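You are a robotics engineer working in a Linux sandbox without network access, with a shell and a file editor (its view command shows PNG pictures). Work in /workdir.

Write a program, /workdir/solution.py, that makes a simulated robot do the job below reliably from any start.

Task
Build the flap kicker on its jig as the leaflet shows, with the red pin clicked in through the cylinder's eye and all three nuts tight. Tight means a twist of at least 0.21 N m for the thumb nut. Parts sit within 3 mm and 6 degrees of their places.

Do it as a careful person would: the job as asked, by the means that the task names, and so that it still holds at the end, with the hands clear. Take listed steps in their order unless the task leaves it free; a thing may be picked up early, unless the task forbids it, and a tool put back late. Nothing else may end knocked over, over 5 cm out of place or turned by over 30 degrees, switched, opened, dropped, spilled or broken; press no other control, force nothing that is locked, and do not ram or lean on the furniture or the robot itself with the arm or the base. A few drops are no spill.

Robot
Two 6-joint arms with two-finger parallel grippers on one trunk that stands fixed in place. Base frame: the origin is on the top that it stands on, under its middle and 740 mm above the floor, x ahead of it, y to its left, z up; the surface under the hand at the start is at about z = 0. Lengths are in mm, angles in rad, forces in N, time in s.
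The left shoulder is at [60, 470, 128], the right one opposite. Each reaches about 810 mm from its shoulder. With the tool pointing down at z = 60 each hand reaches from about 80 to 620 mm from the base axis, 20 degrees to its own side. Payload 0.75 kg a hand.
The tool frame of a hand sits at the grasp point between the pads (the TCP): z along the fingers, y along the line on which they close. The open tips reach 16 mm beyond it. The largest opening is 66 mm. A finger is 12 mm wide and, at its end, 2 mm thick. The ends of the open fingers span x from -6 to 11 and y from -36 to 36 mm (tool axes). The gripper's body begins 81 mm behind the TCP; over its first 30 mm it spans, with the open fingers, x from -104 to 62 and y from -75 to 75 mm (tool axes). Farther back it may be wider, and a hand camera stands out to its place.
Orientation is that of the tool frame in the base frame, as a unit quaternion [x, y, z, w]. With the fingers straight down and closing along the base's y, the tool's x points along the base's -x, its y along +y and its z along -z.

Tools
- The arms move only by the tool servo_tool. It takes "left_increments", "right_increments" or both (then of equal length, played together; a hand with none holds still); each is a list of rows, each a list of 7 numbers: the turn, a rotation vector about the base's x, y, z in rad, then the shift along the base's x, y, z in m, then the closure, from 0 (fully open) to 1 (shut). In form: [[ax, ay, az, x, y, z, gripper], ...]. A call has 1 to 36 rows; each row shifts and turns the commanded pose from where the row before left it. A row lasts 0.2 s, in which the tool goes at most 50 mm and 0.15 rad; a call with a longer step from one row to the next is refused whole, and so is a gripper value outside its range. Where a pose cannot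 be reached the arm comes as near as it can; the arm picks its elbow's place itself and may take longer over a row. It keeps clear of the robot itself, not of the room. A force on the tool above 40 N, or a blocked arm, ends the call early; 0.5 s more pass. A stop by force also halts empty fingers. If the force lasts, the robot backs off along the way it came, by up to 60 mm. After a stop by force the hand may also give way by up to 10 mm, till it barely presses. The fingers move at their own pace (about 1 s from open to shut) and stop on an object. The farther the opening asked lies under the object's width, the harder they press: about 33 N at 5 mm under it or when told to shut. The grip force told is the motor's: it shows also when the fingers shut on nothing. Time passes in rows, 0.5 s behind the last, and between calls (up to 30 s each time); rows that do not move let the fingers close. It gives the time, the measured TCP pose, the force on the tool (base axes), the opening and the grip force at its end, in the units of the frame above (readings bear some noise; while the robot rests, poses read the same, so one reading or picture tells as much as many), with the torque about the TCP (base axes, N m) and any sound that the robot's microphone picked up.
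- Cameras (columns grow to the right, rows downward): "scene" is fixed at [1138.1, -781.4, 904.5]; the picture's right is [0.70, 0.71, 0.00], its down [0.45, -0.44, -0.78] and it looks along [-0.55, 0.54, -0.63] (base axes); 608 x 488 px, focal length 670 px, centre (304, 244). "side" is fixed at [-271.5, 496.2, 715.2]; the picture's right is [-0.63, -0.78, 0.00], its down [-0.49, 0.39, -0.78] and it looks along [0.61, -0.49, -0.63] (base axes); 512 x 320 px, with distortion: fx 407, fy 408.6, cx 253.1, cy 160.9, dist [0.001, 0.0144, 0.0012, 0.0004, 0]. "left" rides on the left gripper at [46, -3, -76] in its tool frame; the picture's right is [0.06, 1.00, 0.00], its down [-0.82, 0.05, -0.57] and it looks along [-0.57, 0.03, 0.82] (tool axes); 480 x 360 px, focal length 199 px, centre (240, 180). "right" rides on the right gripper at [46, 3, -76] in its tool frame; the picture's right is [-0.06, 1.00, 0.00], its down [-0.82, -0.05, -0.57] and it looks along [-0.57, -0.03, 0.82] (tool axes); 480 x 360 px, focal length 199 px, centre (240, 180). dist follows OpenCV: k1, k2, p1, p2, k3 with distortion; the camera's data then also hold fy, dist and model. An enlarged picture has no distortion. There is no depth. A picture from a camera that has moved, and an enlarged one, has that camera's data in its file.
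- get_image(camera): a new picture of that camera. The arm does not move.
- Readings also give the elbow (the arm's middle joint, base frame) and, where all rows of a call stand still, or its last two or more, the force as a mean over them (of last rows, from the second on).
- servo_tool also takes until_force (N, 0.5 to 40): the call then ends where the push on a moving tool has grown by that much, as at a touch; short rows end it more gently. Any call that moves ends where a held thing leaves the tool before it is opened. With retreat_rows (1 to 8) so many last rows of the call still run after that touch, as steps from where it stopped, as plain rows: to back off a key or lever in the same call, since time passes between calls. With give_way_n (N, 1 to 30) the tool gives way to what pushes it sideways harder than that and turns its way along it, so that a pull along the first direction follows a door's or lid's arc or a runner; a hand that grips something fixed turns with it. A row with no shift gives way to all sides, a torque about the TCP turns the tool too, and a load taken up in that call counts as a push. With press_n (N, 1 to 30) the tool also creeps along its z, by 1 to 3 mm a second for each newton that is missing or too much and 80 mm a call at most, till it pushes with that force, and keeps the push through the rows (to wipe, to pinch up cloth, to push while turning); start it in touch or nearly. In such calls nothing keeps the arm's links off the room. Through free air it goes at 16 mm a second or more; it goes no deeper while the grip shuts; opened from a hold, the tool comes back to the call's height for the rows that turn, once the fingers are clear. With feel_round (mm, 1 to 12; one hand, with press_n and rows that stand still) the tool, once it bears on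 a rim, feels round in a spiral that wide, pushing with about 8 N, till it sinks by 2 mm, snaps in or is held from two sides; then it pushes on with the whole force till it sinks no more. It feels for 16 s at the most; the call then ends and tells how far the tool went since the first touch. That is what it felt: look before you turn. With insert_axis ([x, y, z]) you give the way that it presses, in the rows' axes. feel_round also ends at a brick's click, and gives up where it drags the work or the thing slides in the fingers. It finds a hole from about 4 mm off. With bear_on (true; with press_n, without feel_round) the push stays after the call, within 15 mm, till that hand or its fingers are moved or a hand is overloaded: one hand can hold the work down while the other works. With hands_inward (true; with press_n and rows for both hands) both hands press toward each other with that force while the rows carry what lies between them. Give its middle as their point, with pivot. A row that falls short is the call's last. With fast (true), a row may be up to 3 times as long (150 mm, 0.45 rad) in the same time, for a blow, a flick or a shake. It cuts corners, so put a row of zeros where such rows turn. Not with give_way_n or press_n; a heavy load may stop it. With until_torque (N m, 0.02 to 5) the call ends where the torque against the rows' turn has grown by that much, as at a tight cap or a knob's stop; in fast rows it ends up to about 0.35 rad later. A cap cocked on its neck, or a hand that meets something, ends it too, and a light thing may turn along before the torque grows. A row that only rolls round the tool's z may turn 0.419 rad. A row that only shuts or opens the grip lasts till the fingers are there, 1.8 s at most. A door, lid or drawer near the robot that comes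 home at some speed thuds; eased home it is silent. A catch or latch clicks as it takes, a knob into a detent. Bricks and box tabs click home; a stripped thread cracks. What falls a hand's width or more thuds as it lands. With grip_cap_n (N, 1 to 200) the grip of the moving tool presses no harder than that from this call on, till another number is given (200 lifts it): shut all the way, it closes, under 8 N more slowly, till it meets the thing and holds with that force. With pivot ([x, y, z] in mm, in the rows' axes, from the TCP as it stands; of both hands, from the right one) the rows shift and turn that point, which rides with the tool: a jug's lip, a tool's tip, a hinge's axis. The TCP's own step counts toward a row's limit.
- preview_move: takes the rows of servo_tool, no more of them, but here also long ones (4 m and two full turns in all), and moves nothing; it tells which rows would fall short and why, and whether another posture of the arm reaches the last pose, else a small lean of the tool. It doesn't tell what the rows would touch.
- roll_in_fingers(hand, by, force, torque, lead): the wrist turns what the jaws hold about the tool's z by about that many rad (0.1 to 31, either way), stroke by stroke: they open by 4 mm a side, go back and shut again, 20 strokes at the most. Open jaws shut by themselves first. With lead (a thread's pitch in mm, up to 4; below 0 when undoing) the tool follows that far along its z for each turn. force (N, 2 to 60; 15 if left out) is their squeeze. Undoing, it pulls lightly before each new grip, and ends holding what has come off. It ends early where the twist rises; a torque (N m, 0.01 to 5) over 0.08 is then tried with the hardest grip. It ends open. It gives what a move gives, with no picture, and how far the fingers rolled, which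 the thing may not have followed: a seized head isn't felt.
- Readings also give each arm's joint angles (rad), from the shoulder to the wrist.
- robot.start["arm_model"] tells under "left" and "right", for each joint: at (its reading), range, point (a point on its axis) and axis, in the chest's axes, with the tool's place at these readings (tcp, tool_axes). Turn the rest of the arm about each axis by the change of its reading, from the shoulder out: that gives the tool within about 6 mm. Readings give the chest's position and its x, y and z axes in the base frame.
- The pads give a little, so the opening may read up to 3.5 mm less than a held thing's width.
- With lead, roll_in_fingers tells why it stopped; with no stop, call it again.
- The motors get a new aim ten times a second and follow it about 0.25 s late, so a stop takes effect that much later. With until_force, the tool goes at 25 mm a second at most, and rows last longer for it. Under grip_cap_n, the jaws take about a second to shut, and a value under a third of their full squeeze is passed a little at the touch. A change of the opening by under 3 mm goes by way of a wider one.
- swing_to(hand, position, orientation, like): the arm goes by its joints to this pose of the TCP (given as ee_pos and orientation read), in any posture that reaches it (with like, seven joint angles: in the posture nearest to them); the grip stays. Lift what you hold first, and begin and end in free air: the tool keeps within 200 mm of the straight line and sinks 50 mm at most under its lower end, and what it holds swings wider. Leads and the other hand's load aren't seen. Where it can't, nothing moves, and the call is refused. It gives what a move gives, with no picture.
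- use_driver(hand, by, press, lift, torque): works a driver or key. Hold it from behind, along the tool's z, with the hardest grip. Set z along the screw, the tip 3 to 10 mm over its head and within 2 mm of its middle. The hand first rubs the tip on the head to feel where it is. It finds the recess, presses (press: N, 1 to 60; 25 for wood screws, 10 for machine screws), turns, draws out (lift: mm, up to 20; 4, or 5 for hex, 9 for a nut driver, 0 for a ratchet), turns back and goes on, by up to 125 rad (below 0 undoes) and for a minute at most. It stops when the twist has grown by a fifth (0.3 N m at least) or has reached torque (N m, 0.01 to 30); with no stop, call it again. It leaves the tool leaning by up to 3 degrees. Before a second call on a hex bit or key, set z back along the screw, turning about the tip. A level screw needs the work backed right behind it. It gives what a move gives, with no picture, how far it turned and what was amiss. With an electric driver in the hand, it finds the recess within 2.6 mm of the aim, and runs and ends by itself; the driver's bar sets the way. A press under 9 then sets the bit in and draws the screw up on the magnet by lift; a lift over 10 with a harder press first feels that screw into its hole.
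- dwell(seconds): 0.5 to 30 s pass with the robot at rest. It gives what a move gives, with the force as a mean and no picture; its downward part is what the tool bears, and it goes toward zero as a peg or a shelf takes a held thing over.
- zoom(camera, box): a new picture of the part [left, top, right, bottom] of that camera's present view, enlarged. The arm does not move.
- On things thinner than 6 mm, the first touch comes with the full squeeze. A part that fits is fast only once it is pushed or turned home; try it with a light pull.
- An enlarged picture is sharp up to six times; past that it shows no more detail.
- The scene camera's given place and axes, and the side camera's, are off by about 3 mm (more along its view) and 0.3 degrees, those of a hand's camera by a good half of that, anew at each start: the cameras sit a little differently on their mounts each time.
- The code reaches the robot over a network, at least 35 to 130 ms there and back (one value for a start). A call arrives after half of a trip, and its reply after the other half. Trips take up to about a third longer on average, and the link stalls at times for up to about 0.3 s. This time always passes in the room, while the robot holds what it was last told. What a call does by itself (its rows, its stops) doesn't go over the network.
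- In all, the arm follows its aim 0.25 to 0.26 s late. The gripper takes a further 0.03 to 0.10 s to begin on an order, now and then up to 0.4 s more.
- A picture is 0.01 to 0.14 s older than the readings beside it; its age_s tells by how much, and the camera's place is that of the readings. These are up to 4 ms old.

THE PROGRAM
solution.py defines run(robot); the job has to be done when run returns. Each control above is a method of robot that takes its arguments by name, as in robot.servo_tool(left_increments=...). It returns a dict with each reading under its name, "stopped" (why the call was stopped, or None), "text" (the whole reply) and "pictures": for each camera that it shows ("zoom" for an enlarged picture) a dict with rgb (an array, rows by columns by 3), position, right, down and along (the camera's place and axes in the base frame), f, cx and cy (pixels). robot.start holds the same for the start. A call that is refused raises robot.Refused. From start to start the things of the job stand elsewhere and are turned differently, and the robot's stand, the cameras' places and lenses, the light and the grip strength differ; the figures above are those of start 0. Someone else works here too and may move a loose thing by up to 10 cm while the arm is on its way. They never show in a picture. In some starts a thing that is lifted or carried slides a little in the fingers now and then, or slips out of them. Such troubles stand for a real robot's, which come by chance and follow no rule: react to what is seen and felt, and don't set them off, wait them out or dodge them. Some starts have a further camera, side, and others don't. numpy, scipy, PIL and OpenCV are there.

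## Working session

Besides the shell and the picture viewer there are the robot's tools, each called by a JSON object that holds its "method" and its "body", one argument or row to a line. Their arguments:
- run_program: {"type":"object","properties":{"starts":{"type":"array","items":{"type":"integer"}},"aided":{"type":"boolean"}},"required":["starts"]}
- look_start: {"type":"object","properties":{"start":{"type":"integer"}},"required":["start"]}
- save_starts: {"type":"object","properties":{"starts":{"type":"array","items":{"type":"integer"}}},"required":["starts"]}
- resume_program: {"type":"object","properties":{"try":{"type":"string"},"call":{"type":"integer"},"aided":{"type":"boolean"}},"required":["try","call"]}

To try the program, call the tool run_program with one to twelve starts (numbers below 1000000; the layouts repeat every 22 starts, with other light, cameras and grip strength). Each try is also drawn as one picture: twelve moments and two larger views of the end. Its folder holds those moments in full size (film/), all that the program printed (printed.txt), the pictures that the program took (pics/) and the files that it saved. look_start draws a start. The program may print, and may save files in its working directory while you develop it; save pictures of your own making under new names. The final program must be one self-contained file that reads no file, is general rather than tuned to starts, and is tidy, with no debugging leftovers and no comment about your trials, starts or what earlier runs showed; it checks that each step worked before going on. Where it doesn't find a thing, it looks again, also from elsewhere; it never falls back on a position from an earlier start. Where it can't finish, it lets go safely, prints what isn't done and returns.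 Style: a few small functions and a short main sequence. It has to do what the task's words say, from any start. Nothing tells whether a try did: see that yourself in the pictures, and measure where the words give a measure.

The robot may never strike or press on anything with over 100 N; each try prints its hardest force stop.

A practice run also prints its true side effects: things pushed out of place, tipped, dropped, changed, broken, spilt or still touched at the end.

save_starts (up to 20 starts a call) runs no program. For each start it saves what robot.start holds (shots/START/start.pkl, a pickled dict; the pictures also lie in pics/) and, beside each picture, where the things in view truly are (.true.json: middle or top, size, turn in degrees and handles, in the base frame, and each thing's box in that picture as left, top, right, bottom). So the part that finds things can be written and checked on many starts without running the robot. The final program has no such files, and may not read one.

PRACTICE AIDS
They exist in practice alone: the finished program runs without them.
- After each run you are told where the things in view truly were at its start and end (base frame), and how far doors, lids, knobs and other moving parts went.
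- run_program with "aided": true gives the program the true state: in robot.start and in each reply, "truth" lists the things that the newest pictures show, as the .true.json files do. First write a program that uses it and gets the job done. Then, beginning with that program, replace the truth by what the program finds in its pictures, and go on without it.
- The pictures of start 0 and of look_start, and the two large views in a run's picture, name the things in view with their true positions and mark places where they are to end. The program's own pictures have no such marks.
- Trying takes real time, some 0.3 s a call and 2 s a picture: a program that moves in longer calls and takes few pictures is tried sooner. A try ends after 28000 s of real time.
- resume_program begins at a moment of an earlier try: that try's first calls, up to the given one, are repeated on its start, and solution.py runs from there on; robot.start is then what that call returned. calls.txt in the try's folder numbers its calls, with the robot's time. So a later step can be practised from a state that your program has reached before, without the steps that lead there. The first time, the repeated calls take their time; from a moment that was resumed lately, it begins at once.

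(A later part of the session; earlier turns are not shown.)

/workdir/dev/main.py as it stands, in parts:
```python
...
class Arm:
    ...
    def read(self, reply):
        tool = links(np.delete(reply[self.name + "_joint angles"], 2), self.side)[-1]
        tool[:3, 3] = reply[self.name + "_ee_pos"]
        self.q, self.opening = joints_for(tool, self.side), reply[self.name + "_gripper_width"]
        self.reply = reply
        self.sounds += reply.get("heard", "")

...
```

```bash
cd /workdir; ls; wc -l src/*.py dev/main.py; cat dev/build.sh
```

```text
dev
pics
runs
shots
solution.py
src
start0
   161 src/10_geometry.py
   205 src/20_shapes.py
   176 src/30_arm.py
   198 src/40_vision.py
   133 src/50_plan.py
    74 src/60_calib.py
   111 src/65_parts.py
    94 src/70_world.py
    68 src/75_grips.py
   140 src/78_look.py
   133 src/80_handling.py
    96 src/85_fasten.py
    36 src/90_run.py
  1625 dev/main.py
  3250 total
#!/bin/bash
cd /workdir; cat src/*.py > dev/main.py
```

```bash
cd /workdir; cat src/70_world.py src/78_look.py
```

```text
# ---------------------------------------------------------------- the bench

PARKED = np.array([0.1, -0.55, 2.0, 0, 1.6, 0])
REST, REST_TOP = rest_shape(), 18
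LEVELS = (0, 10.5, REST_TOP, LOWER_TOP - 2, UPPER_TOP)  # the heights of the surfaces that a part may land on
TILES = [(80, 290), (120, 110), (310, 120), (500, 140), (500, 420), (290, 420)]


class Bench:
    """The two arms and all that is known to stand on the table."""

    def __init__(self, robot):
        self.arms = [Arm(robot, "right"), Arm(robot, "left")]
        self.parts, self.scenery = leaflet_steps(), []

    def things(self, without=None):
        """The shapes, with their poses, of all that stands still."""
        return [(JIG, shift()), (robot_shape(), self.arms[0].base), *self.scenery,
                *((part.kind.shape, part.pose) for part in self.parts if part.pose is not None and part is not without)]

    def room(self, without=None):
        return Room(self.things(without)) if self.scenery else unseen_room(self.arms[0])

    def heard(self, sound):
        return any(sound in arm.sounds for arm in self.arms)

    def park(self, arm):
        if not arm.parked:
            travel(arm, arm.tool(PARKED), self.room())
            arm.reset(PARKED)
            arm.parked = True

    def use(self, arm):
        """Gets the other arm out of this one's way."""
        self.park(self.arms[arm is self.arms[0]])


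def survey(bench, arm):
    """Pictures of the arm's half of the table."""
    bench.use(arm)
    pictures, room = [], bench.room()
    for x, y in TILES:
        middle = carry(arm.base, (x, y * arm.side, 0))
        travel(arm, viewpoint(arm, middle, 480, room, lambda tools: 4 * abs(tools[:, Y, X])), room)
        pictures.append(snap(arm, middle + at_height(circle(180), 0)))
    return pictures


def table_view(bench, pictures):
    x, y = bench.arms[0].base[:2, 3]
    return TopView(pictures, (x - 60, y - 640), (x + 740, y + 640))


def spot_scenery(bench, view):
    """Finds the leaflet, the plate on its rest and the pin block, which the hands have to keep clear of."""
    leaflet, block = leaflet_shape(), block_shape()
    bench.scenery.append((leaflet, view.search(leaflet, shift(), range(-25, 26), view.xy[..., X] > 190)[1]))
    spot_parts(bench, view, [PLATE], REST_TOP)
    bench.scenery += [(REST, part.pose) for part in bench.parts if part.kind is PLATE and part.pose is not None]
    score, T = view.search(block, shift(), range(0, 90, 6), bench.room().heights(view.xy) == 0)
    if score > 1.1:
        bench.scenery.append((block, T))


def spot_parts(bench, view, kinds, height=0):
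    """Gives poses to the parts of these kinds that rest in the view the way they come, the best matches first."""
    while True:
        free, matches = bench.room().heights(view.xy) == 0, []
        for kind, part in {part.kind: part for part in bench.parts if part.pose is None and part.kind in kinds}.items():
            score, T = view.search(kind.shape, shift(z=height) @ kind.rests[0], kind.yaws(kind.rests[0]), free)
            if score > kind.least_score:
                matches.append((score, T, part))
        if not matches:
            return
        _, T, part = max(matches, key=lambda match: match[0])
        part.pose = T


def get_bearings(bench):
    """Calibrates both arms on the jig and finds everything on the table."""
    pictures = []
    for arm in bench.arms:
        find_mount(arm)
    for arm in bench.arms:
        arm.base = bench.arms[0].base
        bench.use(arm)
        calibrate(arm)
        pictures += survey(bench, arm)
    view = table_view(bench, pictures)
    spot_scenery(bench, view)
    for kinds in ([CYLINDER], [FINGER], [PIN], [BUSH, ROLLER, NUT, SLEEVE]):
        spot_parts(bench, view, kinds)


# ---------------------------------------------------------------- looking closely

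SURE_MERIT = 1.15  # a find of less merit may be a look-alike


def refine(picture, shape, T, spread, about, others, tries=()):
    """Fits a shape near this pose; gives its pose and the share of its edges that were found.

    The fit also starts from two poses aside in each of the directions named by tries.
    """
    steps = [np.zeros(6)] + [sign * np.diag(spread)[k] for k in tries for sign in (1, -1)]
    fits = [fit(shape, about @ to_pose(step) @ inv(about) @ T, picture, spread, (3, 2.5, 2, 1.2, 0.7, 0.5),
                [(picture.gripper, picture.tool), *others], about)[:2] for step in steps]
    return fits[np.argmax([found - 0.02 * step.any() for (_, found), step in zip(fits, steps)])]


def snap_part(arm, kind, pose):
    return snap(arm, carry(pose, kind.skin), 12)


def see_loose(bench, arm, part, pose):
    """Where a part lies that should be near this pose, and the share of its edges that were found."""
    kind, picture, others = part.kind, snap_part(arm, part.kind, pose), bench.things(part)
    about, yaw = shift(*carry(pose, kind.middle)), 5 / kind.radius if len(kind.yaws(pose)) > 1 else 0.003
    pose, found = refine(picture, kind.shape, pose, (0.003, 0.003, yaw, 4, 4, 0.8), about, others, (2, 3, 4))
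    if found < 0.65:
        tipped, more = refine(picture, kind.shape, pose, (0.12, 0.12, yaw, 4, 4, 5), about, others, range(6))
        sunk = max(0, -kind.bottom(tipped))
        if more > found + 0.15 and sunk < 3:
            return shift(z=sunk) @ tipped, more
    return pose, found


def see_held(arm, part, held):
    """The part's pose in the tool's frame, which may have changed from held."""
    tool, shape = arm.tool(), part.kind.shape
    picture, about = snap_part(arm, part.kind, tool @ held), tool @ shift(*PAD)
    pose, found = refine(picture, shape, tool @ held, (0.015, 0.07, 0.015, 2, 0.3, 2), about, [], (1, 3, 5))
    if found < 0.65:
        slid, more = refine(picture, shape, pose, (0.05, 0.2, 0.05, 6, 0.5, 6), about, [], (1, 3, 5))
        pose, found = (slid, more) if more > found + 0.1 else (pose, found)
    if found < 0.4:
        raise Trouble(f"the {part.kind.name} is not in the fingers as it should be")
    return inv(tool) @ pose


def see_assembly(bench, arm, place, others=(), reach=70):
    """The pose at which the jig and the parts on it show from here; it tells the arm's remaining error."""
    shape = Shape()
    for other, T in [(JIG, shift())] + [(part.kind.shape, part.pose) for part in bench.parts if part.fitted]:
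        shape.include(other, T)
    picture = snap(arm, carry(place, at_height(circle(reach), 0)), 12)
    pose, found = refine(picture, shape, shift(), [TILT] * 3 + [1.2] * 3, place, others)
    return pose if found > 0.3 else shift()


def see_seated(bench, arm, part):
    """Looks whether a part sits in its place, and how deep; if not, notes where it is, as far as that shows."""
    kind, places = part.kind, above(part.home, *np.arange(0, part.travel + 1, 6.5))
    picture = snap(arm, carry(np.array(places), kind.skin).reshape(-1, 3), 12)
    seen, found = max((refine(picture, kind.shape, T, (0.02, 0.02, 0.01, 1.2, 1.2, 3), shift(*carry(T, kind.middle)),
                              bench.things(part), (5,)) for T in places), key=lambda pair: pair[1])
    place = shift(z=np.clip((seen - part.home)[Z, 3], 0, part.travel)) @ part.home
    part.fitted = found > 0.45 and abs(carry(seen - place, kind.skin) / (3.5, 3.5, 6)).max() < 1
    part.pose = place if part.fitted else seen if found > 0.55 else None
    part.last_seen = part.home[:3, 3]


def look_down(bench, place, distance):
    """Brings the nearer hand's camera over a place; gives that arm."""
    arm = bench.arms[int(carry(inv(bench.arms[0].base), place)[Y] > 0)]
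    bench.use(arm)
    arm.grip(FULL_OPENING, move=False)
    travel(arm, viewpoint(arm, place, distance, bench.room()), bench.room())
    return arm


def guesses_in(bench, part, picture, xy, reach):
    """The likeliest poses of a part near a place, in any rest and on any flat surface there, with their scores."""
    kind, guesses, distinct = part.kind, [], []
    view = TopView([picture], xy - reach - kind.radius, xy + reach + kind.radius)
    heights = Room([thing for thing in bench.things(part) if thing[0] in (JIG, REST, PLATE.shape)]).heights(view.xy)
    supports = cv2.dilate(heights, np.ones((int(kind.radius / view.cell) | 1,) * 2))
    free = (norm(view.xy - xy, axis=-1) < reach) & (bench.room(part).heights(view.xy) <= heights)
    for level in LEVELS:
        allowed = free & ((abs(heights - level) < 3) | (abs(supports - level) < 3))
        for rest in kind.rests if allowed.sum() > 200 else ():
            guesses += view.matches(kind.shape, shift(z=level) @ rest, kind.yaws(rest), allowed)
    for score, T in sorted(guesses, key=lambda guess: -guess[0]):
        if score > 0.7 * kind.least_score and all(kind.apart(T, other) > 0.4 * kind.radius for _, other in distinct):
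            distinct.append((score, T))
        if len(distinct) == 10:
            break
    return distinct


def find_around(bench, part, place, reach, leads=()):
    """Seeks a part near a place, and looks closely at each guess and its twin; gives the best merit and pose."""
    kind, merit, pose = part.kind, 0, None
    arm = look_down(bench, place, 150 + 1.3 * reach + kind.radius / 2)
    picture = snap(arm, place + at_height(circle(reach + kind.radius), 0))
    guesses = guesses_in(bench, part, picture, place[:2], reach) + [(0.8 * kind.least_score, T) for T in leads]
    for score, T in guesses:
        if merit < 0.85 + 0.4 * score:
            T, found = see_loose(bench, arm, part, T)
            if found > 0.5 and kind.apart(T, T @ kind.twin) > 1 and kind.bottom(T @ kind.twin) > kind.bottom(T) - 3:
                T, found = max((T, found), see_loose(bench, arm, part, T @ kind.twin), key=lambda pair: pair[1])
            found -= 0.15 * sum(kind.apart(T, lead) < 10 for lead in part.false_leads)
            if found > 0.55 and found + 0.4 * score > merit:
                merit, pose = found + 0.4 * score, T
    return merit, pose


def sweep(bench, part, places):
    """Looks for a part at one place after another until it is sure of it; gives the likeliest pose, or None."""
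    finds = [(0, None)]
    for place in places:
        _, lead = find_around(bench, part, place + (*DICE.normal(0, 15, 2), 0), 180)
        if lead is not None:
            finds.append(find_around(bench, part, carry(lead, part.kind.middle) * (1, 1, 0), 40, [lead]))
            if finds[-1][0] > SURE_MERIT:
                break
    return max(finds, key=lambda find: find[0])[1]


def search(bench, part):
    """Looks for a part: in its place if it was near that, around where it was last, then all over the table."""
    places = [carry(bench.arms[0].base, (x, y * side, 0)) for side in (1, -1) for x, y in TILES]
    if part.last_seen is not None:
        near = part.last_seen * (1, 1, 0)
        places = [near] + sorted(places, key=lambda place: norm(place - near))
        if norm(near[:2] - part.home[:2, 3]) < 80:
            see_seated(bench, look_down(bench, carry(part.home, part.kind.middle), 140 + part.kind.radius), part)
    if part.pose is None:
        part.pose = sweep(bench, part, places)
    if part.pose is None:
        part.false_leads = []
        raise Trouble(f"the {part.kind.name} is not to be found")
```

```bash
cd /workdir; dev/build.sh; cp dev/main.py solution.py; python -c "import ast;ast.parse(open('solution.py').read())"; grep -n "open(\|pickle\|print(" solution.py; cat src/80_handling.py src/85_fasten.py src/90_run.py
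```

```text
1605:            print(f"{trouble}; looking again")
1620:        print(f"Giving up: {trouble}")
1625:    print("Not done: " + ", ".join(left) if left else "The flap kicker is built.")
# ---------------------------------------------------------------- handling

def holds(arm, grip):
    return arm.closure == 1 and -4.5 < arm.opening - grip.width < 2.5


def pick(bench, part, move):
    """Takes a part up; gives its pose in the tool's frame."""
    arm, grip = move.arm, move.grip
    bench.use(arm)
    arm.grip(FULL_OPENING, move=False)
    travel(arm, move.pose @ grip.tool @ shift(z=-STAND_OFF), bench.room())
    pose, found = see_loose(bench, arm, part, move.pose)
    part.pose, part.last_seen = None, carry(move.pose, part.kind.middle)
    if found < 0.5:
        raise Trouble(f"the {part.kind.name} is not where it was")
    tool = pose @ grip.tool
    arm.grip(grip.opening, move=False)
    arm.approach([tool @ shift(z=-gap) for gap in (24, 9, 0)])
    x, _, z = carry(inv(arm.tool()) @ tool, PAD) - PAD
    arm.grip(0)
    if not holds(arm, grip):
        raise Trouble(f"the fingers did not close on the {part.kind.name}")
    arm.took, part.false_leads = move, []
    lift_clear(arm, part)
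    if not holds(arm, grip):
        raise Trouble(f"the {part.kind.name} slipped out")
    return shift(x, 0, z) @ inv(grip.tool)


def lift_clear(arm, part):
    """Lifts a held part straight up, off the table or out of its place."""
    top = carry(part.goal, part.kind.middle) + (0, 0, part.entry + HOVER)
    off = top - carry(arm.tool(), PAD)
    arm.rise(max(35, off[Z]) if norm(off[:2]) < 40 else 35)


def lower(arm, seat, height):
    """Lowers the hand from a height toward a pose, wiggling where it is held up; gives the height that is left."""
    while height > -3:
        height = max(height - 6, -3.5)
        arm.glide(shift(z=height) @ seat)
        left = arm.miss(seat)[Z]
        if left > max(height + 4, 2.5):
            height = left - 4.5
            arm.glide(shift(z=height) @ seat)
            arm.wiggle()
            if arm.miss(seat)[Z] > left - 1.5:
                break
    return arm.miss(seat)[Z]


def let_go(arm):
    """Opens the fingers as far as there is room for."""
    arm.grip(arm.took.grip.opening - 1 if arm.took else arm.opening + 12)


def release(arm):
    """Opens the fingers and backs away."""
    let_go(arm)
    arm.wanted, arm.took = arm.q, None
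    arm.glide(arm.tool() @ shift(z=-STAND_OFF), 10, learn=0.4)
    arm.grip(FULL_OPENING)


def set_down(bench, part, move, held):
    """Sets a held part down on the table."""
    arm = move.arm
    travel(arm, shift(z=25) @ move.place @ inv(held), bench.room(), carry(held, part.kind.skin))
    seat = move.place @ inv(see_held(arm, part, held))
    arm.approach(above(seat, 14, 6))
    arm.glide(shift(z=-2.5) @ seat)
    release(arm)
    part.last_seen = carry(move.place, part.kind.middle)
    if any(norm(rest[Z, :3] - move.place[Z, :3]) < 0.1 for rest in part.kind.rests) or part.kind.lathed:
        part.pose = move.place


def insert(bench, part, move, held):
    """Brings a held part over its goal, lowers it in, lets go and looks whether it sits there."""
    arm, kind = move.arm, part.kind
    travel(arm, shift(z=part.entry + HOVER) @ move.place @ inv(held), bench.room(), carry(held, kind.skin))
    for _ in range(5):
        held = see_held(arm, part, held)
        error = see_assembly(bench, arm, move.place, [(kind.shape, arm.tool() @ held)], max(70, kind.radius))
        seat = error @ move.place @ inv(held)
        cost = strain(arm, seat, 0.12) + bench.room().crowding(carry(seat, hand_points(move.grip.width)))
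        if cost >= NEVER and kind.apart(held, inv(move.grip.tool)) > 5:
            raise Trouble(f"the {kind.name} has slid too far in the fingers")
        arm.approach(above(seat, part.entry + 13, part.entry + 8, part.entry + 3.5))
        if lower(arm, seat, part.entry + 1) < (6 if kind is PIN else 3):
            release(arm)
            return see_seated(bench, arm, part)
        arm.glide(shift(z=part.entry + HOVER) @ seat, 5)
    raise Trouble(f"the {kind.name} does not go in")


def move_part(bench, part):
    """Brings a part to its goal, or to a place from which it can be brought there."""
    part.false_leads.append(part.pose)  # until the fingers have closed on it
    move = choose_move(bench, part)
    held = pick(bench, part, move)
    (insert if move.final else set_down)(bench, part, move, held)


def put_back(bench, part, move):
    """Sets a part that is still in the fingers down where it was taken from."""
    arm, tool = move.arm, move.pose @ move.grip.tool
    lift_clear(arm, part)
    if arm.opening > 3:
        travel(arm, shift(z=30) @ tool, bench.room(), carry(inv(move.grip.tool), part.kind.skin))
        for height in range(24, -4, -3):
            arm.glide(shift(z=height) @ tool, learn=0.4 * (height > 15))
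            if arm.miss(tool)[Z] > height + 3.5:
                break


def recover(bench, part):
    """After a mishap: puts back what a hand still holds, and gets that hand clear."""
    for arm in [arm for arm in bench.arms if not arm.parked]:
        arm.shunned.append(arm.q)
        if arm.took and arm.opening > 3:
            with suppress(Trouble):
                put_back(bench, part, arm.took)
        if arm.took:
            part.last_seen = arm.tool()[:3, 3]
        with suppress(Trouble):
            let_go(arm)
            arm.rise(50)
        arm.took = None
        arm.reset(arm.q)


# ---------------------------------------------------------------- fastening

TWIST_RANGE = 2.85
TIGHT_READING = 0.21 + 0.09  # N m: the twist that counts as tight, plus the friction in the wrist
FIRM_READING = 0.45  # N m: no need to twist any harder


def come_over(bench, part, tip, opening, lean):
    """Brings a hand over a fitted part, pointing down; gives the arm and its pose with the fingertips' end at tip."""
    tools = tip @ attitudes(range(0, 360, 15), lean) @ shift(-3.4 * (opening == 0), 0, -16.4)
    room = bench.room(part)
    costs = [rate(arm, shift(z=3) @ tools, room, hand_points(opening)) + strain(arm, shift(z=STAND_OFF) @ tools)
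             + 20 * (1 + tools[:, Z, Z]) + 0.3 * abs(arm.joints(tools) - arm.q).max(1) for arm in bench.arms]
    which, k = np.unravel_index(np.argmin(costs), np.shape(costs))
    arm = bench.arms[which]
    bench.use(arm)
    arm.grip(FULL_OPENING, move=False)
    travel(arm, shift(z=STAND_OFF) @ tools[k], bench.room())
    tool = see_assembly(bench, arm, part.pose) @ tools[k]
    arm.grip(opening)
    return arm, tool


def press_pin(bench, part):
    """Presses the pin's head down with the shut fingers until it snaps in."""
    arm, tool = come_over(bench, part, part.home @ shift(z=16), 0, (0, 10))
    arm.approach(above(tool, part.travel + 20, part.travel + 11))
    for height in range(part.travel + 4, -20, -4):
        arm.glide(shift(z=height) @ tool)
        if arm.miss(tool)[Z] - height > (13 if bench.heard("snap") else 18):
            break
    left = arm.miss(tool)[Z]
    arm.glide(shift(z=STAND_OFF) @ tool, 10)
    arm.grip(FULL_OPENING)
    see_seated(bench, arm, part)
    if not bench.heard("snap") or left > 3:
        raise Trouble("the pin has not clicked in")
    part.fastened = True


def twist(arm, angle, **options):
    """Rolls the hand about its fingers to this angle of its range, clockwise from above."""
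    aims = np.tile(arm.aim, (int(abs(-arm.side * angle - arm.aim[5]) / 0.4) + 1, 1))
    aims[:, 5] = np.linspace(arm.aim[5], -arm.side * angle, len(aims) + 1)[1:]
    arm.send(aims, **options)


def grip_nut(arm, tool, angle, push=0):
    """Rolls the open fingers back to this angle, and shuts them on the nut with the hand at this pose."""
    arm.grip(40)
    twist(arm, angle)
    arm.follow([np.r_[arm.joints(tool)[:5], -arm.side * angle]], learn=0.3)
    arm.grip(0)
    if not 24 < arm.opening < 32:
        raise Trouble("the fingers did not close on the nut")
    arm.send([arm.slack(arm.joints(shift(z=-push) @ arm.tool()))])


def spin_nut(bench, part):
    """Runs a nut down its thread in strokes of the wrist until it meets resistance."""
    arm, tool = come_over(bench, part, part.home @ shift(z=4), 40, (0,))
    height = (part.pose - part.home)[Z, 3]
    arm.approach(above(tool, height + 22, height + 9, height))
    for stroke in range(11):
        grip_nut(arm, shift(z=max(0, height - 1.1 * stroke)) @ tool, -TWIST_RANGE, 3 if stroke < 2 else 0.5)
        try:
            twist(arm, TWIST_RANGE, until_torque=0.2)
        except Trouble:
            break
    release(arm)
    arm.reset(arm.q)


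def tighten_nut(bench, part):
    """Runs a nut down, then turns it on in small steps until it is firm or the fingers slip on it."""
    spin_nut(bench, part)
    arm, tool = come_over(bench, part, part.home @ shift(z=4), 40, (0,))
    arm.approach(above(tool, 22, 9, 0))
    start, reading = np.clip(-arm.side * arm.q[5], -TWIST_RANGE, 0.5), 0
    for _ in range(3):
        grip_nut(arm, tool, start)
        grasp = arm.tool()
        for angle in start + np.arange(0.1, 2, 0.1):
            twist(arm, angle)
            reading = max(reading, arm.reply[arm.name + "_ft_torque"][Z])
            if reading > FIRM_READING or norm((arm.tool() - grasp)[:2, 3]) > 2.5:
                break
        if reading > TIGHT_READING + 0.05:
            break
    release(arm)
    see_seated(bench, arm, part)
    if reading < TIGHT_READING or not part.fitted or (part.pose - part.home)[Z, 3] > 5:
        raise Trouble("the nut is not tight")
    part.fastened = True


# ---------------------------------------------------------------- the job

def do_step(bench, part):
    """Finds, fits and fastens one part, and takes up again from what it sees after each mishap."""
    for arm in bench.arms:
        arm.shunned = []
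    for _ in range(24):
        try:
            if part.pose is None:
                search(bench, part)
            elif not part.fitted:
                move_part(bench, part)
            elif not part.fastened:
                (press_pin if part.kind is PIN else tighten_nut)(bench, part)
        except Trouble as trouble:
            print(f"{trouble}; looking again")
            part.pose, part.fitted = None, False
            recover(bench, part)
        if part.done:
            return
    raise Trouble(f"the {part.kind.name} could not be fitted")


def run(robot):
    bench = Bench(robot)
    try:
        get_bearings(bench)
        for part in bench.parts:
            do_step(bench, part)
    except Trouble as trouble:
        print(f"Giving up: {trouble}")
    for arm in bench.arms:
        with suppress(Trouble):
            bench.park(arm)
    left = [part.kind.name for part in bench.parts if not part.done]
    print("Not done: " + ", ".join(left) if left else "The flap kicker is built.")
```

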